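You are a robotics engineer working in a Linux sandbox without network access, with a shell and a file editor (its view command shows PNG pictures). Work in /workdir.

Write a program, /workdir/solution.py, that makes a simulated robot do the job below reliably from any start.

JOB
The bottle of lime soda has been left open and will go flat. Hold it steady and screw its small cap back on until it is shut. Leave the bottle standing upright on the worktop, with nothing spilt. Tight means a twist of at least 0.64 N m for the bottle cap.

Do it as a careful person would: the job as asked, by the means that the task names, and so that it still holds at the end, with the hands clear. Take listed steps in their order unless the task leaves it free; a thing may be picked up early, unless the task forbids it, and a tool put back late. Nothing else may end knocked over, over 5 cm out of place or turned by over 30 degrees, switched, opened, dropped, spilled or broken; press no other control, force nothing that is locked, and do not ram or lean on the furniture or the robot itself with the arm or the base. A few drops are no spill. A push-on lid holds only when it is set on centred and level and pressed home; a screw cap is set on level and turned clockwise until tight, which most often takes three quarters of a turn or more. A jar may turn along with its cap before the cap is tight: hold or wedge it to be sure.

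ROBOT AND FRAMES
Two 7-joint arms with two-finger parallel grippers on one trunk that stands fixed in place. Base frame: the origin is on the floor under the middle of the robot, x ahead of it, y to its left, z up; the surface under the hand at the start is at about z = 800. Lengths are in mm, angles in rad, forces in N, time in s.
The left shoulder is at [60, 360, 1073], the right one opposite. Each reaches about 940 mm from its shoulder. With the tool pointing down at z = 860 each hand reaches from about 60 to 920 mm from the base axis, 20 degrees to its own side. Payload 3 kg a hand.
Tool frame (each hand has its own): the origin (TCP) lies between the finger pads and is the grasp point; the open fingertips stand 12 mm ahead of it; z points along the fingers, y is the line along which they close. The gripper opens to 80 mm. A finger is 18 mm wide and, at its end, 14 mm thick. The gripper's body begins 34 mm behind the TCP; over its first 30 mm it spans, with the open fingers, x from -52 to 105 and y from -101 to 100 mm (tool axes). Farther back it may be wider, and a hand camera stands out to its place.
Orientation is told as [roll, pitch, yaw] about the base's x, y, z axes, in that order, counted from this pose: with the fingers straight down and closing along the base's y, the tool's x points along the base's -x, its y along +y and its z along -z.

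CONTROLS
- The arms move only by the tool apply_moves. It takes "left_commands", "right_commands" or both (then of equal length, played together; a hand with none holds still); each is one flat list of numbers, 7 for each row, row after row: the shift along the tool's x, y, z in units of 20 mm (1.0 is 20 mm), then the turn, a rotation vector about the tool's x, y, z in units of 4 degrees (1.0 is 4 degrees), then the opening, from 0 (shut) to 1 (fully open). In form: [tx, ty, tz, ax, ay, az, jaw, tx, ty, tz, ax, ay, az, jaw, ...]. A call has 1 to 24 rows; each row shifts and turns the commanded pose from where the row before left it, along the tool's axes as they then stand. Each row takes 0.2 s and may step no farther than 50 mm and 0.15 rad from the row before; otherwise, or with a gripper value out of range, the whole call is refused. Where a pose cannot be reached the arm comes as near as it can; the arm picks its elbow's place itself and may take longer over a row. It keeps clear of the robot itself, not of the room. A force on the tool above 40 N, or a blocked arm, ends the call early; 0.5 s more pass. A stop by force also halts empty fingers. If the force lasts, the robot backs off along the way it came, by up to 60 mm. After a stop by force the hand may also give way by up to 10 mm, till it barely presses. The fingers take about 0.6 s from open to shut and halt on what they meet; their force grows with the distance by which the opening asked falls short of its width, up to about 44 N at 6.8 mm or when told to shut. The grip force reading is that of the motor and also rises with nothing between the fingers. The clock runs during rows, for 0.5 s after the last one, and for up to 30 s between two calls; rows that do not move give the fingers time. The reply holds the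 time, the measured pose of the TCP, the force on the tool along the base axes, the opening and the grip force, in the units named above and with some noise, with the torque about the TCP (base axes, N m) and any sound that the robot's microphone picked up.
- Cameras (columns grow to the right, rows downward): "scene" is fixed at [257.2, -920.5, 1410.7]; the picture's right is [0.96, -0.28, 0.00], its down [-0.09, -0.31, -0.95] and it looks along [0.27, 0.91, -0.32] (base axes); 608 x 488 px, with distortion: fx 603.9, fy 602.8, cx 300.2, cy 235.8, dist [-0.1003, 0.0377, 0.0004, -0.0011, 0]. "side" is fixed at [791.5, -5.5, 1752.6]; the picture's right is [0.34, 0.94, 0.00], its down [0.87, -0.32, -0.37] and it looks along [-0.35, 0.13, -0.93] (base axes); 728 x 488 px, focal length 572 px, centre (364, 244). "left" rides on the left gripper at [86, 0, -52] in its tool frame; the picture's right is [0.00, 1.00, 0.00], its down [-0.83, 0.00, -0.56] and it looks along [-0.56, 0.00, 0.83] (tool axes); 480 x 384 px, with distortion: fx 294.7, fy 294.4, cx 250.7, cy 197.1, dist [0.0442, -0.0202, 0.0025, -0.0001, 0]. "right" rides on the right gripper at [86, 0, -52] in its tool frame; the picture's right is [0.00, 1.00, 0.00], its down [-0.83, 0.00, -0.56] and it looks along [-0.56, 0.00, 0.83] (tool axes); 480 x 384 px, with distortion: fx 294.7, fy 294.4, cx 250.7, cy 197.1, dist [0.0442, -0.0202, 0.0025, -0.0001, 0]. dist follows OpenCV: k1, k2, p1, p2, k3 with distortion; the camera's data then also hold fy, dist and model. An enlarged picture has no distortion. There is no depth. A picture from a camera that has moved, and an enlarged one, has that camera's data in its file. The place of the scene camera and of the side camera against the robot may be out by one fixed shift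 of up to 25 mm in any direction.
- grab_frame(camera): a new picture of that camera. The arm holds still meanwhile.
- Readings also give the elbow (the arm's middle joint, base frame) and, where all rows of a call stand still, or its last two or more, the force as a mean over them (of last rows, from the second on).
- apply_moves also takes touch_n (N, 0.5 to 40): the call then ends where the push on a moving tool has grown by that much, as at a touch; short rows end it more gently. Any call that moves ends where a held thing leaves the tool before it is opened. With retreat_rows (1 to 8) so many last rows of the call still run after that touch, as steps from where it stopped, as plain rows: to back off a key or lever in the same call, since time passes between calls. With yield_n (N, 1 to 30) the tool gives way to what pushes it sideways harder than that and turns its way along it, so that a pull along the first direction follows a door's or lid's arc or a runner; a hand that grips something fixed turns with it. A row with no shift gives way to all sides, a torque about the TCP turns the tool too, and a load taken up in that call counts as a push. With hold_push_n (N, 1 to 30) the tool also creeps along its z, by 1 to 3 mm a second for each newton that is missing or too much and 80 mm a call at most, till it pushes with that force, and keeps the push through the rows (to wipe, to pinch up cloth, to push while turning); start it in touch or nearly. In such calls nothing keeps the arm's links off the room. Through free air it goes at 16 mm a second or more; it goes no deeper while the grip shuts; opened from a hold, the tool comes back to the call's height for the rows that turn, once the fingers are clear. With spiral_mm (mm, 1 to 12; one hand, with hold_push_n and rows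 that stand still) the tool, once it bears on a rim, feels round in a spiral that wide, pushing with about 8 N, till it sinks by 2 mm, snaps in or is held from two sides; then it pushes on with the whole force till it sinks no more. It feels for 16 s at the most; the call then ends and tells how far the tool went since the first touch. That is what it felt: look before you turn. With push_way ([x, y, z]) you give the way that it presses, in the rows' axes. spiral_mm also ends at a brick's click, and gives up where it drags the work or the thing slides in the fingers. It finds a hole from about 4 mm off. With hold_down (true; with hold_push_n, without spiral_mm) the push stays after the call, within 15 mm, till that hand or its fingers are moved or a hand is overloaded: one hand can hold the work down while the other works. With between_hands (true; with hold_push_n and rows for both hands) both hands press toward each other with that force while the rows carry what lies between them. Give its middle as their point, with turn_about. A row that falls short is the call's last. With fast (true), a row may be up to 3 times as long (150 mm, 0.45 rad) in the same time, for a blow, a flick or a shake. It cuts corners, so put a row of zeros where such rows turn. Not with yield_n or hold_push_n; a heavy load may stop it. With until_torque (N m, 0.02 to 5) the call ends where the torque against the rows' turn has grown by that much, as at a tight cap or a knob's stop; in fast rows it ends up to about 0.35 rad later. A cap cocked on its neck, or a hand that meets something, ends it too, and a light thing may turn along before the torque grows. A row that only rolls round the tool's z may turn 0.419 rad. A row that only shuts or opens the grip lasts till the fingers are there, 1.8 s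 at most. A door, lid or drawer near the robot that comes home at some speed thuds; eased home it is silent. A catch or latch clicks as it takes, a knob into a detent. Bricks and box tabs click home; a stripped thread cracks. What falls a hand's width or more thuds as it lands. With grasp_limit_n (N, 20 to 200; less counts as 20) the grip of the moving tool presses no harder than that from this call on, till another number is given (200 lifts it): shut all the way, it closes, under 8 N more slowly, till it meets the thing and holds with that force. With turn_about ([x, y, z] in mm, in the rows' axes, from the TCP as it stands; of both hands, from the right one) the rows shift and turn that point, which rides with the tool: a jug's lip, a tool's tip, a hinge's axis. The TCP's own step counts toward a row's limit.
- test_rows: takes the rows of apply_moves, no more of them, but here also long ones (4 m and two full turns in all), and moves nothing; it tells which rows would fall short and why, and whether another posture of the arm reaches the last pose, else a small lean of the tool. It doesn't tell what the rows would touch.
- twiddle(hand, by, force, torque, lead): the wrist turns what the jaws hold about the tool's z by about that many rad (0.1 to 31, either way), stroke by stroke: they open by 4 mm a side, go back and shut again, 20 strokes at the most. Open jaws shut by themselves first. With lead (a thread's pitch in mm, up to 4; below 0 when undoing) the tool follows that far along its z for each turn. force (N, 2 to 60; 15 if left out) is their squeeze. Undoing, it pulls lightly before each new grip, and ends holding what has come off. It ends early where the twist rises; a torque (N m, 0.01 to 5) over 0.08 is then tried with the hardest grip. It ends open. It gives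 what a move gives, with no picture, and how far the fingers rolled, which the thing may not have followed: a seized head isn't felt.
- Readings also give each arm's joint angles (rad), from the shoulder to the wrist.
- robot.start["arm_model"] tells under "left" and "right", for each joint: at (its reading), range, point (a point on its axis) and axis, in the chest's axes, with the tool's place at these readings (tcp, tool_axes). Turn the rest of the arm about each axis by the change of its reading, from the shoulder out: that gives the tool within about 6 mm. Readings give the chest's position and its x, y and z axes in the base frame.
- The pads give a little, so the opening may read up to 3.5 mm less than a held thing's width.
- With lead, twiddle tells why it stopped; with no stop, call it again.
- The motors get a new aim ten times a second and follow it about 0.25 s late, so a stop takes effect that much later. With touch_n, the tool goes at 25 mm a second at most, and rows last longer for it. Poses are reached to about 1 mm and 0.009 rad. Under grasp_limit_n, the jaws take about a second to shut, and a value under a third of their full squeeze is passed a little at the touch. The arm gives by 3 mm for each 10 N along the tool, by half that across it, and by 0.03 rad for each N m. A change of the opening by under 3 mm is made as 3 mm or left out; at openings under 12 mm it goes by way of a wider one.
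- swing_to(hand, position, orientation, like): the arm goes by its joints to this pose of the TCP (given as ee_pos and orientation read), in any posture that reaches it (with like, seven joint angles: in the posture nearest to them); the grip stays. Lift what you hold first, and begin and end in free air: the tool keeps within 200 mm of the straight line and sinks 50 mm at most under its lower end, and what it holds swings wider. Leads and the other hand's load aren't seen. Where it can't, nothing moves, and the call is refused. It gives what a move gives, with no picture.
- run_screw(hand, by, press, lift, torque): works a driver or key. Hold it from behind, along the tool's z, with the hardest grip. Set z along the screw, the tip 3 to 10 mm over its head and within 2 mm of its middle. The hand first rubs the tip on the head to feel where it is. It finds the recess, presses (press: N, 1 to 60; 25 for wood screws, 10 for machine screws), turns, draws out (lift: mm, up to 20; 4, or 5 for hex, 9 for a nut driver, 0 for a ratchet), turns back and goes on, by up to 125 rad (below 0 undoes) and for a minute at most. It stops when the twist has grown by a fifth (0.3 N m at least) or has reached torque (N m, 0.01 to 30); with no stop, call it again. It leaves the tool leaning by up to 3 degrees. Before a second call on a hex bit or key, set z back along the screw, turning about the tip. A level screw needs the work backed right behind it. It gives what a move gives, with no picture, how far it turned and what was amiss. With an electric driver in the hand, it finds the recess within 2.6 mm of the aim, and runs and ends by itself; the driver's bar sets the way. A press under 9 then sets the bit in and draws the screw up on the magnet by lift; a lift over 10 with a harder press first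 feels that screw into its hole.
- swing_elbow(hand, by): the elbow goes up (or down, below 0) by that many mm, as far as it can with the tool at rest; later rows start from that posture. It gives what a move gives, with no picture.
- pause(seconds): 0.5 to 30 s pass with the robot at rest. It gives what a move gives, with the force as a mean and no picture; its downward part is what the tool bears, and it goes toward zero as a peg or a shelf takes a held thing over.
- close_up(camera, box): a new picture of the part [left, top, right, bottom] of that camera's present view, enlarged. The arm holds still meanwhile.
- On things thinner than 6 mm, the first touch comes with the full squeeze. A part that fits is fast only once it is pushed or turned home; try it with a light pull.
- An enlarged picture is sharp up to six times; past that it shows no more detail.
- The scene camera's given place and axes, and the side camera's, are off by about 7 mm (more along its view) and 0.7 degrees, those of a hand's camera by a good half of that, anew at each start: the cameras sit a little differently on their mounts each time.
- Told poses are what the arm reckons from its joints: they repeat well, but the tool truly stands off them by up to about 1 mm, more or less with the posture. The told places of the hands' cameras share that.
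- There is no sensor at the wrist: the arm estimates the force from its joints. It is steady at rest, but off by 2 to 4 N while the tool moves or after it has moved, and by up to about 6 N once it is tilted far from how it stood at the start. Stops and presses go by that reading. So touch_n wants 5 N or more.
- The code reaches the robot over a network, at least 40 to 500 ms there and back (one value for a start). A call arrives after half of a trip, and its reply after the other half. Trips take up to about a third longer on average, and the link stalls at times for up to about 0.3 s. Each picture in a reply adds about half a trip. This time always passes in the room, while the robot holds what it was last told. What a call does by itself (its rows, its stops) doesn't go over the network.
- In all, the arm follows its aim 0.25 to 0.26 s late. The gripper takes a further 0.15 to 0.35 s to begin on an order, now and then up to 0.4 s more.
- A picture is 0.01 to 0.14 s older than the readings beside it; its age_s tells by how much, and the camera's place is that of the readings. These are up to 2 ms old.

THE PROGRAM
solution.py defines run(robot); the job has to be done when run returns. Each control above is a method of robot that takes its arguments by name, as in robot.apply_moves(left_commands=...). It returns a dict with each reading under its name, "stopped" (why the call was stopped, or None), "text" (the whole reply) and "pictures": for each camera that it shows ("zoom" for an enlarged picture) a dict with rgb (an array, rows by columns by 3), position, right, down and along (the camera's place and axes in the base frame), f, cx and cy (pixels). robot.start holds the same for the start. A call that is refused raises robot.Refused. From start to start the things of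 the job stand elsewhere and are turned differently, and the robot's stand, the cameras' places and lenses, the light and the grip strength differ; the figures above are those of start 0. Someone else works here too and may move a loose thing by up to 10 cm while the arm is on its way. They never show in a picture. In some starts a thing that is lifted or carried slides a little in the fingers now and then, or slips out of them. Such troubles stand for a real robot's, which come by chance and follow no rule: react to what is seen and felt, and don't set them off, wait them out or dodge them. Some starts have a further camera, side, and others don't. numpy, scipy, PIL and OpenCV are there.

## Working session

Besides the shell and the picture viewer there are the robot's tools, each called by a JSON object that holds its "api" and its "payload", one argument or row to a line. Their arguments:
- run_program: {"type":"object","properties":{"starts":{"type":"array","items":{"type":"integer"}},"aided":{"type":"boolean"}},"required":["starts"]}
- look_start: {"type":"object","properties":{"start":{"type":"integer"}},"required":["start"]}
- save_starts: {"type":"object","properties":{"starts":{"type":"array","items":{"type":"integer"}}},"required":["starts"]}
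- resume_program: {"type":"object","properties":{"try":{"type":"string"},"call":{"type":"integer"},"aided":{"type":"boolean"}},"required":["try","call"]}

Start 0 reads:
time: 0.0
left_ee_pos: [512.7, 290.3, 1204.7]
left_orientation: [0.0, 0.0, 0.0]
left_contact_force: [0.0, 0.0, 0.0]
left_ft_torque: [0.0, 0.0, 0.0]
left_grip_width: 79.9
left_gripper_force: 0.0
left_joint angles: [0.047, -0.326, 0.089, 2.073, 0.028, 1.393, 0.127]
left_elbow: [36.1, 354.0, 1399.0]
right_ee_pos: [546.4, -142.1, 1253.5]
right_orientation: [0.0, 0.0, 0.0]
right_contact_force: [0.0, 0.0, 0.0]
right_ft_torque: [0.0, 0.0, 0.0]
right_grip_width: 79.9
right_gripper_force: 0.0
right_joint angles: [0.325, -0.077, 0.091, 1.691, 0.007, 1.529, 0.415]
right_elbow: [111.9, -335.1, 1394.0]
chest position: [0.2, -0.2, 1072.9]
chest axes: [[1.0, 0.0, 0.0], [0.0, 1.0, 0.0], [0.0, 0.0, 1.0]]
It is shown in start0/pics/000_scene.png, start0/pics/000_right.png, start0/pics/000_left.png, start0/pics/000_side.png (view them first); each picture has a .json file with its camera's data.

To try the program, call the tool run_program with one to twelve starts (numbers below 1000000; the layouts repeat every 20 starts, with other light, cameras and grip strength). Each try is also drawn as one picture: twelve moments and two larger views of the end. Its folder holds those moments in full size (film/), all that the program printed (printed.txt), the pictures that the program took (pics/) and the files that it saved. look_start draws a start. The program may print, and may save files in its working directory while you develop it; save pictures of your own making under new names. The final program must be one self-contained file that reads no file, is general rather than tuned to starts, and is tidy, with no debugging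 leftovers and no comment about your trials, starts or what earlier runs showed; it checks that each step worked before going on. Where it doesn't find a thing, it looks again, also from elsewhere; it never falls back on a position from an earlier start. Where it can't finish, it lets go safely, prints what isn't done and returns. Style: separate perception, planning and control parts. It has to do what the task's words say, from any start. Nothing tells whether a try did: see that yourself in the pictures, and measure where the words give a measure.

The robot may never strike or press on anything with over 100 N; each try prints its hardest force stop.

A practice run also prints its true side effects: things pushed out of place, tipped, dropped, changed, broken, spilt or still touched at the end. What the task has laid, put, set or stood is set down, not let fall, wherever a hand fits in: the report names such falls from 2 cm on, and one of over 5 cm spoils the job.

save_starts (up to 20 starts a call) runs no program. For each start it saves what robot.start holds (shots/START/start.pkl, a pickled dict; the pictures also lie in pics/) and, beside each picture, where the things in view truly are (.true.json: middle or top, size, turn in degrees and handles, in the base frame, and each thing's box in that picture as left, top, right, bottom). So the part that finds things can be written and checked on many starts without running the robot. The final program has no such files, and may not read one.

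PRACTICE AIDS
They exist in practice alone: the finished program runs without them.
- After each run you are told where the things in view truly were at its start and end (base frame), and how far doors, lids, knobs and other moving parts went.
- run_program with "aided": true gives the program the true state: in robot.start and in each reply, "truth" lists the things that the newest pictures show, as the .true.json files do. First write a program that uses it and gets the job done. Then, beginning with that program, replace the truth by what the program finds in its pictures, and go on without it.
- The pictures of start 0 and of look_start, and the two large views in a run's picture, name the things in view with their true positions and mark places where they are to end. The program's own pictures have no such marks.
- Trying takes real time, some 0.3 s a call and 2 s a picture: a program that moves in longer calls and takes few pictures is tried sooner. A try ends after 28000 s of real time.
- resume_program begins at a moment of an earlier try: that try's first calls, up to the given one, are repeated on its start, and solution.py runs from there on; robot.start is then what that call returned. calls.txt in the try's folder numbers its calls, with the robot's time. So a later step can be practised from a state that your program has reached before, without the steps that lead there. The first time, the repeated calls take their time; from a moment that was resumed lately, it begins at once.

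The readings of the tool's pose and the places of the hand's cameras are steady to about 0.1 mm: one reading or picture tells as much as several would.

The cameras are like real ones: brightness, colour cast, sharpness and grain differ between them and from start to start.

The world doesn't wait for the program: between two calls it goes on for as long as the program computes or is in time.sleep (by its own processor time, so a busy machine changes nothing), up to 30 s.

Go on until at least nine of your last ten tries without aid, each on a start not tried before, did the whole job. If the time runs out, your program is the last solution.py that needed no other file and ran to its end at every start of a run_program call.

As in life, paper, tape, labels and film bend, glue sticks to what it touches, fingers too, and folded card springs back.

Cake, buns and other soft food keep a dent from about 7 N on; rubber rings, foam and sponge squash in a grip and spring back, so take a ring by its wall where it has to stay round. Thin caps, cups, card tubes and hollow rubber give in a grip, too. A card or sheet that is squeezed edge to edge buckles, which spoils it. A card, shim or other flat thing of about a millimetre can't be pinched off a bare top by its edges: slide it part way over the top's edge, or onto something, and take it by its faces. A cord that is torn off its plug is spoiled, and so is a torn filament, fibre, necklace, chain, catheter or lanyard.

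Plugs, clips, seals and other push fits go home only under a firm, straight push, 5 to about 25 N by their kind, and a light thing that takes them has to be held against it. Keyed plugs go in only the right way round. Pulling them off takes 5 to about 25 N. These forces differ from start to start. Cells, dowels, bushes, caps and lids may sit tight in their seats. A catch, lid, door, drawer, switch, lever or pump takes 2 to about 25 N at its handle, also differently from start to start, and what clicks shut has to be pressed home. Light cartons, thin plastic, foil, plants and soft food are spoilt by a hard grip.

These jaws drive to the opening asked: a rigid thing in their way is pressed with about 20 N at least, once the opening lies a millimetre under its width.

```bash
cd /workdir; ls -laR . | head -50; cat start0/pics/*.json; nproc; python3 --version
```

```text
.:
total 16
drwxr-xr-x  4 agent agent 4096 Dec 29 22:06 .
drwxr-xr-x 22 root  root  4096 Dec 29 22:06 ..
drwxr-xr-x  2 agent agent 4096 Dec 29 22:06 pics
drwxr-xr-x  3 agent agent 4096 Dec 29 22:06 start0

./pics:
total 8
drwxr-xr-x 2 agent agent 4096 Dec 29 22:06 .
drwxr-xr-x 4 agent agent 4096 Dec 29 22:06 ..

./start0:
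total 12
drwxr-xr-x 3 agent agent 4096 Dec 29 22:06 .
drwxr-xr-x 4 agent agent 4096 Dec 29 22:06 ..
drwxr-xr-x 2 agent agent 4096 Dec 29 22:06 pics

./start0/pics:
total 1228
drwxr-xr-x 2 agent agent   4096 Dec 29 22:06 .
drwxr-xr-x 3 agent agent   4096 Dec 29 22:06 ..
-rw-r--r-- 1 agent agent    270 Jan  1  1970 000_left.json
-rw-r--r-- 1 agent agent 185754 Jan  1  1970 000_left.png
-rw-r--r-- 1 agent agent    273 Jan  1  1970 000_right.json
-rw-r--r-- 1 agent agent 221278 Jan  1  1970 000_right.png
-rw-r--r-- 1 agent agent    275 Jan  1  1970 000_scene.json
-rw-r--r-- 1 agent agent 380669 Jan  1  1970 000_scene.png
-rw-r--r-- 1 agent agent    193 Jan  1  1970 000_side.json
-rw-r--r-- 1 agent agent 437042 Jan  1  1970 000_side.png
{"position": [427.3, 289.5, 1256.6], "right": [-0.0006, 1.0, 0.0011], "down": [0.827, -0.0001, 0.562], "along": [0.5621, 0.0012, -0.827], "f": 294.7, "cx": 250.7, "cy": 197.1, "fy": 294.4, "dist": [0.0442, -0.0202, 0.0025, -0.0001, 0], "model": "radial", "age_s": 0.136}{"position": [460.0, -141.9, 1304.1], "right": [-0.0002, 1.0, 0.001], "down": [0.8268, -0.0004, 0.5624], "along": [0.5624, 0.0009, -0.8268], "f": 294.7, "cx": 250.7, "cy": 197.1, "fy": 294.4, "dist": [0.0442, -0.0202, 0.0025, -0.0001, 0], "model": "radial", "age_s": 0.105}{"position": [257.2, -920.5, 1410.7], "right": [0.959, -0.2836, 0.0], "down": [-0.0906, -0.3064, -0.9476], "along": [0.2687, 0.9087, -0.3196], "f": 603.9, "cx": 300.2, "cy": 235.8, "fy": 602.8, "dist": [-0.1003, 0.0377, 0.0004, -0.0011, 0], "model": "radial", "age_s": 0.126}{"position": [791.5, -5.5, 1752.6], "right": [0.3415, 0.9399, 0.0], "down": [0.8735, -0.3174, -0.3691], "along": [-0.3469, 0.126, -0.9294], "f": 571.5, "cx": 364.0, "cy": 244.0, "age_s": 0.114}2
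Python 3.13.15
```

View /workdir/start0/pics/000_scene.png

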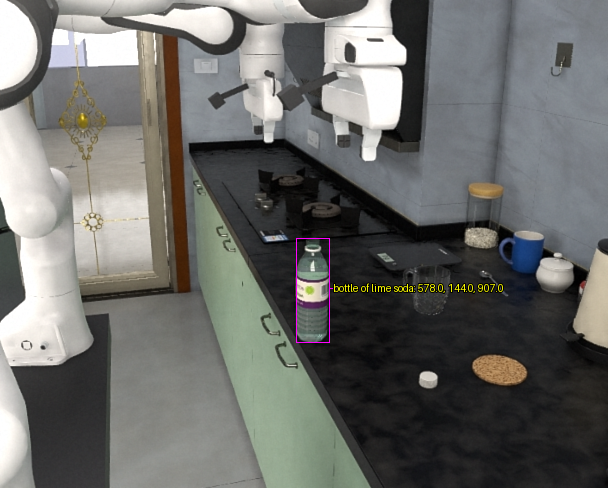

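View /workdir/start0/pics/000_right.png

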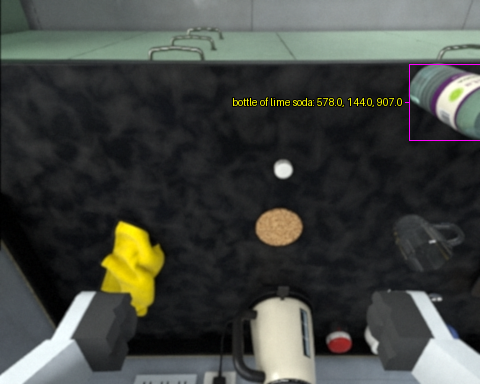

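View /workdir/start0/pics/000_left.png

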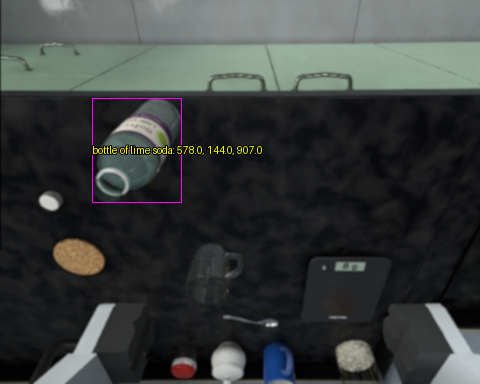

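View /workdir/start0/pics/000_side.png

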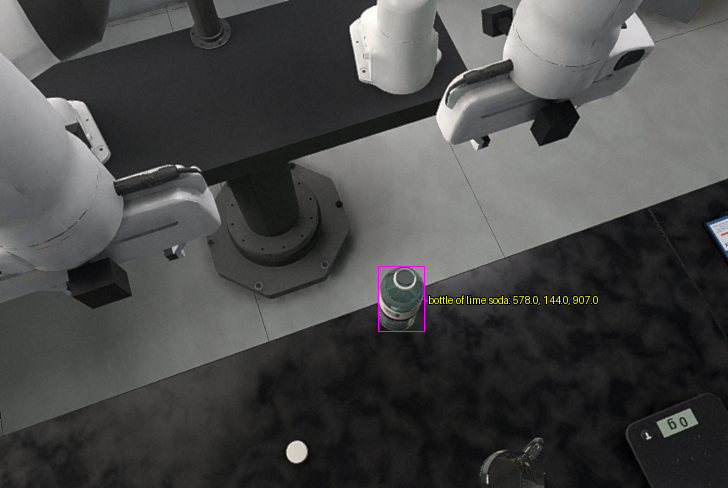

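{"api": "save_starts", "payload": {
  "starts": [0,1,2,3,4,5,6,7,8,9,10,11,12,13,14,15,16,17,18,19]
}}

```text
shots/0: start.pkl, pics/000_scene.true.json, pics/000_right.true.json, pics/000_left.true.json, pics/000_side.true.json
shots/1: start.pkl, pics/000_scene.true.json, pics/000_right.true.json, pics/000_left.true.json
shots/2: start.pkl, pics/000_scene.true.json, pics/000_right.true.json, pics/000_left.true.json
shots/3: start.pkl, pics/000_scene.true.json, pics/000_right.true.json, pics/000_left.true.json, pics/000_side.true.json
shots/4: start.pkl, pics/000_scene.true.json, pics/000_right.true.json, pics/000_left.true.json
shots/5: start.pkl, pics/000_scene.true.json, pics/000_right.true.json, pics/000_left.true.json, pics/000_side.true.json
shots/6: start.pkl, pics/000_scene.true.json, pics/000_right.true.json, pics/000_left.true.json
shots/7: start.pkl, pics/000_scene.true.json, pics/000_right.true.json, pics/000_left.true.json
shots/8: start.pkl, pics/000_scene.true.json, pics/000_right.true.json, pics/000_left.true.json, pics/000_side.true.json
shots/9: start.pkl, pics/000_scene.true.json, pics/000_right.true.json, pics/000_left.true.json
shots/10: start.pkl, pics/000_scene.true.json, pics/000_right.true.json, pics/000_left.true.json
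shots/11: start.pkl, pics/000_scene.true.json, pics/000_right.true.json, pics/000_left.true.json, pics/000_side.true.json
shots/12: start.pkl, pics/000_scene.true.json, pics/000_right.true.json, pics/000_left.true.json, pics/000_side.true.json
shots/13: start.pkl, pics/000_scene.true.json, pics/000_right.true.json, pics/000_left.true.json
shots/14: start.pkl, pics/000_scene.true.json, pics/000_right.true.json, pics/000_left.true.json
shots/15: start.pkl, pics/000_scene.true.json, pics/000_right.true.json, pics/000_left.true.json
shots/16: start.pkl, pics/000_scene.true.json, pics/000_right.true.json, pics/000_left.true.json
shots/17: start.pkl, pics/000_scene.true.json, pics/000_right.true.json, pics/000_left.true.json, pics/000_side.true.json
shots/18: start.pkl, pics/000_scene.true.json, pics/000_right.true.json, pics/000_left.true.json
shots/19: start.pkl, pics/000_scene.true.json, pics/000_right.true.json, pics/000_left.true.json
```

```bash
cd /workdir; ls shots/0 shots/0/pics; cat shots/0/pics/*.true.json; python3 -c "
import pickle
d=pickle.load(open('shots/0/start.pkl','rb'))
for k,v in d.items():
    if k=='pictures':
        for c,p in v.items(): print(c,{a:(b if a!='rgb' else b.shape) for a,b in p.items()})
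    else: print(k,repr(v))
"
```

```text
shots/0:
pics
start.pkl

shots/0/pics:
000_left.json
000_left.png
000_left.true.json
000_right.json
000_right.png
000_right.true.json
000_scene.json
000_scene.png
000_scene.true.json
000_side.json
000_side.png
000_side.true.json
{"time_s": 0.0, "things": [{"name": "bottle of lime soda", "centre": [578.0, 144.0, 907.0], "size": [64.0, 64.0, 214.0], "yaw": -95.0, "tilt": 0, "foot_top_z": [800.0, 1014.0], "box": [92, 98, 181, 202]}]}{"time_s": 0.0, "things": [{"name": "bottle of lime soda", "centre": [578.0, 144.0, 907.0], "size": [64.0, 64.0, 214.0], "yaw": -95.0, "tilt": 0, "foot_top_z": [800.0, 1014.0], "box": [409, 64, 501, 140]}]}{"time_s": 0.0, "things": [{"name": "bottle of lime soda", "centre": [578.0, 144.0, 907.0], "size": [64.0, 64.0, 214.0], "yaw": -95.0, "tilt": 0, "foot_top_z": [800.0, 1014.0], "box": [296, 238, 329, 342]}]}{"time_s": 0.0, "things": [{"name": "bottle of lime soda", "centre": [578.0, 144.0, 907.0], "size": [64.0, 64.0, 214.0], "yaw": -95.0, "tilt": 0, "foot_top_z": [800.0, 1014.0], "box": [378, 266, 424, 331]}]}stopped None
text 'time: 0.0\nleft_ee_pos: [512.7, 290.3, 1204.7]\nleft_orientation: [0.0, 0.0, 0.0]\nleft_contact_force: [0.0, 0.0, 0.0]\nleft_ft_torque: [0.0, 0.0, 0.0]\nleft_grip_width: 79.9\nleft_gripper_force: 0.0\nleft_joint angles: [0.047, -0.326, 0.089, 2.073, 0.028, 1.393, 0.127]\nleft_elbow: [36.1, 354.0, 1399.0]\nright_ee_pos: [546.4, -142.1, 1253.5]\nright_orientation: [0.0, 0.0, 0.0]\nright_contact_force: [0.0, 0.0, 0.0]\nright_ft_torque: [0.0, 0.0, 0.0]\nright_grip_width: 79.9\nright_gripper_force: 0.0\nright_joint angles: [0.325, -0.077, 0.091, 1.691, 0.007, 1.529, 0.415]\nright_elbow: [111.9, -335.1, 1394.0]\nchest position: [0.2, -0.2, 1072.9]\nchest axes: [[1.0, 0.0, 0.0], [0.0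, 1.0, 0.0], [0.0, 0.0, 1.0]]'
time 0.0
left_ee_pos [512.7, 290.3, 1204.7]
left_orientation [0.0, 0.0, 0.0]
left_contact_force [0.0, 0.0, 0.0]
left_ft_torque [0.0, 0.0, 0.0]
left_grip_width 79.9
left_gripper_force 0.0
left_joint angles [0.047, -0.326, 0.089, 2.073, 0.028, 1.393, 0.127]
left_elbow [36.1, 354.0, 1399.0]
right_ee_pos [546.4, -142.1, 1253.5]
right_orientation [0.0, 0.0, 0.0]
right_contact_force [0.0, 0.0, 0.0]
right_ft_torque [0.0, 0.0, 0.0]
right_grip_width 79.9
right_gripper_force 0.0
right_joint angles [0.325, -0.077, 0.091, 1.691, 0.007, 1.529, 0.415]
right_elbow [111.9, -335.1, 1394.0]
chest position [0.2, -0.2, 1072.9]
chest axes [[1.0, 0.0, 0.0], [0.0, 1.0, 0.0], [0.0, 0.0, 1.0]]
scene {'position': array([ 257.2, -920.5, 1410.7]), 'right': array([ 0.959 , -0.2836,  0.    ]), 'down': array([-0.0906, -0.3064, -0.9476]), 'along': array([ 0.2687,  0.9087, -0.3196]), 'f': 603.9, 'cx': 300.2, 'cy': 235.8, 'fy': 602.8, 'dist': array([-0.1003,  0.0377,  0.0004, -0.0011,  0.    ]), 'model': 'radial', 'age_s': 0.126, 'rgb': (488, 608, 3)}
right {'position': array([ 460. , -141.9, 1304.1]), 'right': array([-2.e-04,  1.e+00,  1.e-03]), 'down': array([ 8.268e-01, -4.000e-04,  5.624e-01]), 'along': array([ 0.5624,  0.0009, -0.8268]), 'f': 294.7, 'cx': 250.7, 'cy': 197.1, 'fy': 294.4, 'dist': array([ 0.0442, -0.0202,  0.0025, -0.0001,  0.    ]), 'model': 'radial', 'age_s': 0.105, 'rgb': (384, 480, 3)}
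left {'position': array([ 427.3,  289.5, 1256.6]), 'right': array([-6.0e-04,  1.0e+00,  1.1e-03]), 'down': array([ 8.27e-01, -1.00e-04,  5.62e-01]), 'along': array([ 0.5621,  0.0012, -0.827 ]), 'f': 294.7, 'cx': 250.7, 'cy': 197.1, 'fy': 294.4, 'dist': array([ 0.0442, -0.0202,  0.0025, -0.0001,  0.    ]), 'model': 'radial', 'age_s': 0.136, 'rgb': (384, 480, 3)}
side {'position': array([ 791.5,   -5.5, 1752.6]), 'right': array([0.3415, 0.9399, 0.    ]), 'down': array([ 0.8735, -0.3174, -0.3691]), 'along': array([-0.3469,  0.126 , -0.9294]), 'f': 571.5, 'cx': 364.0, 'cy': 244.0, 'age_s': 0.114, 'rgb': (488, 728, 3)}
arm_model {'left': {'at': [0.04782, -0.32568, 0.08971, 2.07345, 0.0288, 1.39277, 0.12758], 'range': [[-2.86234, 2.86234], [-1.72788, 1.72788], [-2.86234, 2.86234], [0.10472, 3.03687], [-2.86234, 2.86234], [-0.57596, 3.12414], [-3.64774, 2.07694]], 'point': [[60.0, 360.0, 0.0], [60.0, 360.0, 0.0], [-41.0, 364.8, 299.4], [36.4, 353.7, 325.7], [425.5, 301.4, 338.8], [425.5, 301.4, 338.8], [512.7, 290.3, 231.7]], 'axis': [[0.0, 0.0, -1.0], [0.0478, 0.9989, 0.0], [0.3195, -0.0153, -0.9475], [0.1323, 0.9908, 0.0286], [-0.9762, 0.1252, 0.1773], [0.1273, 0.9919, 0.0004], [0.0002, -0.0004, 1.0]], 'slides': [False, False, False, False, False, False, False], 'tcp': [512.7, 290.3, 131.7], 'tool_axes': [[-1.0, 0.0, 0.0002], [0.0, 1.0, 0.0004], [-0.0002, 0.0004, -1.0]]}, 'right': {'at': [0.32498, -0.07749, 0.09111, 1.69053, 0.00716, 1.52838, 0.41591], 'range': [[-2.86234, 2.86234], [-1.72788, 1.72788], [-2.86234, 2.86234], [0.10472, 3.03687], [-2.86234, 2.86234], [-0.57596, 3.12414], [-3.64774, 2.07694]], 'point': [[60.0, -360.0, 0.0], [60.0, -360.0, 0.0], [36.8, -367.8, 315.1], [112.0, -334.5, 321.4], [466.0, -177.7, 387.5], [466.0, -177.7, 387.5], [546.5, -142.1, 280.5]],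 'axis': [[0.0, 0.0, 1.0], [-0.3193, 0.9476, 0.0], [-0.0734, -0.0247, 0.997], [-0.4041, 0.9147, -0.0071], [0.914, 0.4034, -0.0425], [-0.4038, 0.9149, 0.0], [0.0, 0.0, -1.0]], 'slides': [False, False, False, False, False, False, False], 'tcp': [546.5, -142.1, 180.5], 'tool_axes': [[-1.0, 0.0002, 0.0], [0.0002, 1.0, 0.0], [0.0, 0.0, -1.0]]}}
```

```bash
cd /workdir; for i in $(seq 0 19); do echo $i; cat shots/$i/pics/000_scene.true.json | tr -d '\n '; echo; done; pip list 2>/dev/null
```

```text
0
{"time_s":0.0,"things":[{"name":"bottleoflimesoda","centre":[578.0,144.0,907.0],"size":[64.0,64.0,214.0],"yaw":-95.0,"tilt":0,"foot_top_z":[800.0,1014.0],"box":[296,238,329,342]}]}
1
{"time_s":0.0,"things":[{"name":"bottleoflimesoda","centre":[695.0,121.0,907.0],"size":[64.0,64.0,214.0],"yaw":148.0,"tilt":0,"foot_top_z":[800.0,1014.0],"box":[297,312,344,360]},{"name":"bottlecap","centre":[680.0,-80.0,808.0],"size":[31.0,31.0,16.0],"yaw":0.0,"tilt":0,"foot_top_z":[800.0,816.0],"box":[210,243,231,263]}]}
2
{"time_s":0.0,"things":[{"name":"bottleoflimesoda","centre":[670.0,70.0,907.0],"size":[64.0,64.0,214.0],"yaw":48.0,"tilt":0,"foot_top_z":[800.0,1014.0],"box":[263,276,297,310]},{"name":"bottlecap","centre":[680.0,-130.0,808.0],"size":[31.0,31.0,16.0],"yaw":0.0,"tilt":0,"foot_top_z":[800.0,816.0],"box":[206,223,221,238]},{"name":"glassmug","centre":[816.0,166.0,847.0],"size":[119.0,80.0,94.0],"yaw":118.0,"tilt":0,"foot_top_z":[800.0,894.0],"box":[233,353,291,397]},{"name":"kitchenscaletarebutton","centre":[844.0,385.0,819.0],"handles":[[844.0,385.0,821.0]],"moves":"slides","axis":[0.0,0.0,-1.0],"now":-0.0,"shut_open":[0.0,2.0],"box":[323,451,332,460]}]}
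3
{"time_s":0.0,"things":[{"name":"bottleoflimesoda","centre":[611.0,-67.0,907.0],"size":[64.0,64.0,214.0],"yaw":-18.0,"tilt":0,"foot_top_z":[800.0,1014.0],"box":[229,289,290,471]}]}
4
{"time_s":0.0,"things":[{"name":"bottleoflimesoda","centre":[628.0,44.0,907.0],"size":[64.0,64.0,214.0],"yaw":44.0,"tilt":0,"foot_top_z":[800.0,1014.0],"box":[227,265,279,314]}]}
5
{"time_s":0.0,"things":[{"name":"bottleoflimesoda","centre":[582.0,60.0,907.0],"size":[64.0,64.0,214.0],"yaw":5.0,"tilt":0,"foot_top_z":[800.0,1014.0],"box":[175,269,232,438]}]}
6
{"time_s":0.0,"things":[{"name":"bottleoflimesoda","centre":[917.0,135.0,907.0],"size":[64.0,64.0,214.0],"yaw":179.0,"tilt":0,"foot_top_z":[800.0,1014.0],"box":[307,367,346,408]}]}
7
{"time_s":0.0,"things":[{"name":"bottleoflimesoda","centre":[639.0,160.0,907.0],"size":[64.0,64.0,214.0],"yaw":-74.0,"tilt":0,"foot_top_z":[800.0,1014.0],"box":[310,328,356,375]},{"name":"bottlecap","centre":[730.0,-130.0,808.0],"size":[31.0,31.0,16.0],"yaw":0.0,"tilt":0,"foot_top_z":[800.0,816.0],"box":[164,248,184,267]}]}
8
{"time_s":0.0,"things":[{"name":"bottleoflimesoda","centre":[601.0,177.0,907.0],"size":[64.0,64.0,214.0],"yaw":29.0,"tilt":0,"foot_top_z":[800.0,1014.0],"box":[219,288,271,450]},{"name":"bottlecap","centre":[730.0,-80.0,808.0],"size":[31.0,31.0,16.0],"yaw":0.0,"tilt":0,"foot_top_z":[800.0,816.0],"box":[269,339,282,354]}]}
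9
{"time_s":0.0,"things":[{"name":"bottleoflimesoda","centre":[577.0,159.0,907.0],"size":[64.0,64.0,214.0],"yaw":-161.0,"tilt":0,"foot_top_z":[800.0,1014.0],"box":[235,315,285,364]},{"name":"bottlecap","centre":[730.0,-80.0,808.0],"size":[31.0,31.0,16.0],"yaw":0.0,"tilt":0,"foot_top_z":[800.0,816.0],"box":[138,195,159,216]}]}
10
{"time_s":0.0,"things":[{"name":"bottleoflimesoda","centre":[642.0,165.0,907.0],"size":[64.0,64.0,214.0],"yaw":-12.0,"tilt":0,"foot_top_z":[800.0,1014.0],"box":[272,333,320,381]}]}
11
{"time_s":0.0,"things":[{"name":"bottleoflimesoda","centre":[655.0,157.0,907.0],"size":[64.0,64.0,214.0],"yaw":71.0,"tilt":0,"foot_top_z":[800.0,1014.0],"box":[283,234,331,380]},{"name":"bottlecap","centre":[730.0,-80.0,808.0],"size":[31.0,31.0,16.0],"yaw":0.0,"tilt":0,"foot_top_z":[800.0,816.0],"box":[433,440,461,469]}]}
12
{"time_s":0.0,"things":[{"name":"bottleoflimesoda","centre":[761.0,122.0,907.0],"size":[64.0,64.0,214.0],"yaw":-121.0,"tilt":0,"foot_top_z":[800.0,1014.0],"box":[154,296,210,456]}]}
13
{"time_s":0.0,"things":[{"name":"bottleoflimesoda","centre":[722.0,54.0,907.0],"size":[64.0,64.0,214.0],"yaw":-151.0,"tilt":0,"foot_top_z":[800.0,1014.0],"box":[261,335,312,386]},{"name":"glassmug","centre":[866.0,166.0,847.0],"size":[119.0,80.0,94.0],"yaw":118.0,"tilt":0,"foot_top_z":[800.0,894.0],"box":[238,462,307,495]},{"name":"bottlecap","centre":[730.0,-130.0,808.0],"size":[31.0,31.0,16.0],"yaw":0.0,"tilt":0,"foot_top_z":[800.0,816.0],"box":[182,279,204,301]}]}
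14
{"time_s":0.0,"things":[{"name":"bottleoflimesoda","centre":[658.0,300.0,907.0],"size":[64.0,64.0,214.0],"yaw":51.0,"tilt":0,"foot_top_z":[800.0,1014.0],"box":[339,332,391,380]},{"name":"bottlecap","centre":[730.0,-30.0,808.0],"size":[31.0,31.0,16.0],"yaw":0.0,"tilt":0,"foot_top_z":[800.0,816.0],"box":[197,207,217,227]}]}
15
{"time_s":0.0,"things":[{"name":"bottleoflimesoda","centre":[550.0,110.0,907.0],"size":[64.0,64.0,214.0],"yaw":-171.0,"tilt":0,"foot_top_z":[800.0,1014.0],"box":[298,291,348,341]},{"name":"bottlecap","centre":[680.0,-80.0,808.0],"size":[31.0,31.0,16.0],"yaw":0.0,"tilt":0,"foot_top_z":[800.0,816.0],"box":[160,294,182,314]},{"name":"coaster","centre":[830.0,-80.0,803.0],"size":[100.0,100.0,6.0],"yaw":10.0,"tilt":0,"foot_top_z":[800.0,806.0],"box":[75,345,140,412]}]}
16
{"time_s":0.0,"things":[{"name":"bottleoflimesoda","centre":[795.0,25.0,907.0],"size":[64.0,64.0,214.0],"yaw":142.0,"tilt":0,"foot_top_z":[800.0,1014.0],"box":[240,331,292,383]},{"name":"bottlecap","centre":[680.0,-80.0,808.0],"size":[31.0,31.0,16.0],"yaw":0.0,"tilt":0,"foot_top_z":[800.0,816.0],"box":[234,241,256,263]},{"name":"glassmug","centre":[816.0,216.0,847.0],"size":[119.0,80.0,94.0],"yaw":118.0,"tilt":0,"foot_top_z":[800.0,894.0],"box":[341,400,427,468]}]}
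17
{"time_s":0.0,"things":[{"name":"bottleoflimesoda","centre":[752.0,-170.0,907.0],"size":[64.0,64.0,214.0],"yaw":-102.0,"tilt":0,"foot_top_z":[800.0,1014.0],"box":[356,296,406,454]},{"name":"bottlecap","centre":[730.0,-80.0,808.0],"size":[31.0,31.0,16.0],"yaw":0.0,"tilt":0,"foot_top_z":[800.0,816.0],"box":[312,416,334,435]}]}
18
{"time_s":0.0,"things":[{"name":"bottleoflimesoda","centre":[773.0,-219.0,907.0],"size":[64.0,64.0,214.0],"yaw":-159.0,"tilt":0,"foot_top_z":[800.0,1014.0],"box":[243,334,287,378]}]}
19
{"time_s":0.0,"things":[{"name":"bottleoflimesoda","centre":[596.0,120.0,907.0],"size":[64.0,64.0,214.0],"yaw":-65.0,"tilt":0,"foot_top_z":[800.0,1014.0],"box":[260,286,310,335]},{"name":"glassmug","centre":[866.0,266.0,847.0],"size":[119.0,80.0,94.0],"yaw":118.0,"tilt":0,"foot_top_z":[800.0,894.0],"box":[131,447,205,494]}]}
```

```bash
cd /workdir; mkdir -p dev; cat > dev/mont.py <<'E'
import sys,numpy as np
from PIL import Image,ImageDraw
def mont(files,out,cols=4,w=480,h=384,labels=None):
    rows=(len(files)+cols-1)//cols
    M=Image.new('RGB',(cols*w,rows*h))
    for i,f in enumerate(files):
        im=(Image.open(f) if isinstance(f,str) else Image.fromarray(f)).convert('RGB')
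        s=min(w/im.width,h/im.height); im=im.resize((int(im.width*s),int(im.height*s)),Image.LANCZOS)
        ImageDraw.Draw(im).text((4,4),labels[i] if labels else (f[-30:] if isinstance(f,str) else str(i)),fill=(255,255,0))
        M.paste(im,((i%cols)*w,(i//cols)*h))
    M.save(out)
if __name__=='__main__':
    mont(sys.argv[3:],sys.argv[1],int(sys.argv[2]))
E
python3 dev/mont.py dev/scene.png 4 $(for i in $(seq 0 19); do echo shots/$i/pics/000_scene.png; done)
python3 dev/mont.py dev/left.png 4 $(for i in $(seq 0 19); do echo shots/$i/pics/000_left.png; done)
python3 dev/mont.py dev/right.png 4 $(for i in $(seq 0 19); do echo shots/$i/pics/000_right.png; done)
python3 -c "
import pickle,json,glob,numpy as np
for i in range(20):
    d=pickle.load(open(f'shots/{i}/start.pkl','rb'))
    T={}
    for f in glob.glob(f'shots/{i}/pics/*.true.json'):
        for t in json.load(open(f))['things']: T[t['name']]=t['centre']
    print(i,d['left_ee_pos'],d['right_ee_pos'],d['left_orientation'],d['right_orientation'],d['chest position'],d['pictures']['scene']['position'],d['pictures']['left']['f'],d['pictures']['left']['rgb'].shape,d['arm_model']['left']['point'][0]); print('    ',T)
"; python3 -c "import cv2,scipy,numpy;print(cv2.__version__,scipy.__version__,numpy.__version__)"
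```

```text
0 [512.7, 290.3, 1204.7] [546.4, -142.1, 1253.5] [0.0, 0.0, 0.0] [0.0, 0.0, 0.0] [0.2, -0.2, 1072.9] [ 257.2 -920.5 1410.7] 294.7 (384, 480, 3) [60.0, 360.0, 0.0]
     {'bottle of lime soda': [578.0, 144.0, 907.0]}
1 [600.8, 314.8, 1235.7] [545.7, -181.6, 1168.1] [0.0, 0.0, 0.0] [0.0, 0.0, 0.002] [0.1, -0.0, 1073.1] [ 679.4   92.3 1778.5] 294.7 (384, 480, 3) [60.0, 360.0, 0.0]
     {'bottle of lime soda': [695.0, 121.0, 907.0], 'bottle cap': [680.0, -80.0, 808.0]}
2 [591.7, 300.9, 1148.9] [507.2, -164.6, 1170.6] [-0.003, 0.0, 0.0] [0.0, 0.0, 0.0] [0.1, 0.1, 1072.8] [ 642.4   70.  2133.7] 294.7 (384, 480, 3) [60.0, 360.0, 0.0]
     {'bottle of lime soda': [670.0, 70.0, 907.0], 'bottle cap': [680.0, -130.0, 808.0], 'glass mug': [816.0, 166.0, 847.0], 'kitchen scale tare button': [844.0, 385.0, 819.0]}
3 [503.0, 116.7, 1245.8] [592.4, -300.5, 1197.0] [0.0, 0.0, 0.0] [0.0, 0.0, 0.0] [0.0, 0.0, 1073.1] [ 768.6  529.9 1282.5] 294.7 (384, 480, 3) [60.0, 360.0, 0.0]
     {'bottle of lime soda': [611.0, -67.0, 907.0]}
4 [610.1, 199.0, 1222.3] [527.3, -227.9, 1226.6] [0.002, 0.0, -0.004] [0.0, 0.0, 0.0] [-0.2, -0.0, 1073.0] [ 569.    58.7 1753.2] 294.7 (384, 480, 3) [60.0, 360.0, 0.0]
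     {'bottle of lime soda': [628.0, 44.0, 907.0]}
5 [476.7, 222.8, 1156.7] [519.2, -158.8, 1228.7] [0.0, 0.0, 0.0] [0.0, 0.0, 0.0] [-0.0, 0.1, 1073.0] [ 186.5  634.1 1253.4] 294.7 (384, 480, 3) [60.0, 360.0, 0.0]
     {'bottle of lime soda': [582.0, 60.0, 907.0]}
6 [528.0, 281.0, 1154.3] [584.3, -222.6, 1239.4] [0.0, 0.0, 0.0] [0.0, 0.0, 0.0] [0.0, 0.2, 1073.0] [ 873.9   86.6 1798.1] 294.7 (384, 480, 3) [60.0, 360.0, 0.0]
     {'bottle of lime soda': [917.0, 135.0, 907.0]}
7 [616.1, 322.7, 1197.7] [563.8, -126.6, 1159.6] [-0.002, 0.002, 0.0] [0.0, 0.0, 0.0] [-0.0, 0.1, 1073.0] [ 664.4  126.2 1810.4] 294.7 (384, 480, 3) [60.0, 360.0, 0.0]
     {'bottle of lime soda': [639.0, 160.0, 907.0], 'bottle cap': [730.0, -130.0, 808.0]}
8 [583.7, 351.8, 1248.2] [613.9, -119.8, 1196.4] [0.0, 0.0, 0.0] [0.0, 0.0, 0.0] [0.0, 0.2, 1073.0] [ 172.4  738.6 1260. ] 294.7 (384, 480, 3) [60.0, 360.0, 0.0]
     {'bottle of lime soda': [601.0, 177.0, 907.0], 'bottle cap': [730.0, -80.0, 808.0]}
9 [506.9, 258.2, 1191.9] [573.1, -198.9, 1176.2] [0.0, 0.0, 0.0] [0.0, 0.0, -0.002] [-0.0, -0.0, 1073.1] [ 527.7  149.1 1776.3] 294.7 (384, 480, 3) [60.0, 360.0, 0.0]
     {'bottle of lime soda': [577.0, 159.0, 907.0], 'bottle cap': [730.0, -80.0, 808.0]}
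10 [533.5, 345.7, 1172.2] [496.5, -168.2, 1238.1] [0.0, 0.0, 0.0] [0.0, 0.0, 0.0] [0.0, -0.0, 1072.9] [ 633.5  170.8 1785.1] 294.7 (384, 480, 3) [60.0, 360.0, 0.0]
     {'bottle of lime soda': [642.0, 165.0, 907.0]}
11 [560.6, 395.7, 1203.7] [584.9, -155.1, 1200.1] [0.0, 0.0, 0.0] [0.0, 0.0, 0.0] [-0.0, 0.1, 1072.8] [ 328.  -524.9 1340.6] 294.7 (384, 480, 3) [60.0, 360.0, 0.0]
     {'bottle of lime soda': [655.0, 157.0, 907.0], 'bottle cap': [730.0, -80.0, 808.0]}
12 [597.8, 318.6, 1252.3] [590.2, -234.9, 1190.6] [0.0, 0.0, 0.0] [-0.002, 0.0, 0.002] [0.0, 0.0, 1073.0] [ 271.5  651.7 1303.7] 294.7 (384, 480, 3) [60.0, 360.0, 0.0]
     {'bottle of lime soda': [761.0, 122.0, 907.0]}
13 [637.4, 196.1, 1161.0] [643.4, -239.0, 1217.2] [0.0, 0.0, 0.0] [0.0, 0.001, 0.0] [0.1, -0.1, 1072.9] [ 738.2   90.9 1729.9] 294.7 (384, 480, 3) [60.0, 360.0, 0.0]
     {'bottle of lime soda': [722.0, 54.0, 907.0], 'glass mug': [866.0, 166.0, 847.0], 'bottle cap': [730.0, -130.0, 808.0]}
14 [427.5, 392.0, 1248.2] [533.1, -28.2, 1167.5] [0.002, 0.0, 0.0] [0.0, 0.0, 0.0] [-0.0, 0.1, 1072.9] [ 708.2  255.3 1806.2] 294.7 (384, 480, 3) [60.0, 360.0, 0.0]
     {'bottle of lime soda': [658.0, 300.0, 907.0], 'bottle cap': [730.0, -30.0, 808.0]}
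15 [483.9, 255.2, 1198.5] [605.3, -223.9, 1152.3] [0.0, -0.002, 0.0] [0.0, 0.0, -0.002] [-0.0, -0.0, 1073.0] [ 581.3   90.1 1764.9] 294.7 (384, 480, 3) [60.0, 360.0, 0.0]
     {'bottle of lime soda': [550.0, 110.0, 907.0], 'bottle cap': [680.0, -80.0, 808.0], 'coaster': [830.0, -80.0, 803.0]}
16 [513.5, 190.8, 1164.7] [638.6, -231.2, 1198.9] [0.0, 0.0, 0.0] [0.0, 0.0, -0.001] [0.0, -0.1, 1073.0] [ 738.5   46.  1735.8] 294.7 (384, 480, 3) [60.0, 360.0, 0.0]
     {'bottle of lime soda': [795.0, 25.0, 907.0], 'bottle cap': [680.0, -80.0, 808.0], 'glass mug': [816.0, 216.0, 847.0]}
17 [587.8, 91.8, 1194.7] [534.4, -390.8, 1252.7] [0.0, 0.0, 0.0] [-0.002, 0.0, -0.002] [-0.0, 0.0, 1072.8] [ 149.8 -686.1 1200.6] 294.7 (384, 480, 3) [60.0, 360.0, 0.0]
     {'bottle of lime soda': [752.0, -170.0, 907.0], 'bottle cap': [730.0, -80.0, 808.0]}
18 [332.9, 44.1, 1174.7] [462.8, -404.8, 1208.2] [-0.002, -0.002, 0.0] [0.0, 0.0, 0.0] [-0.1, -0.1, 1072.8] [ 776.3 -166.4 1803.8] 294.7 (384, 480, 3) [60.0, 360.0, 0.0]
     {'bottle of lime soda': [773.0, -219.0, 907.0]}
19 [573.9, 263.1, 1160.9] [529.0, -196.0, 1185.8] [0.0, 0.0, 0.0] [-0.002, 0.0, 0.002] [0.0, 0.1, 1072.9] [ 556.7  106.4 1762.5] 294.7 (384, 480, 3) [60.0, 360.0, 0.0]
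     {'bottle of lime soda': [596.0, 120.0, 907.0], 'glass mug': [866.0, 266.0, 847.0]}
4.12.0 1.16.1 2.3.5
```

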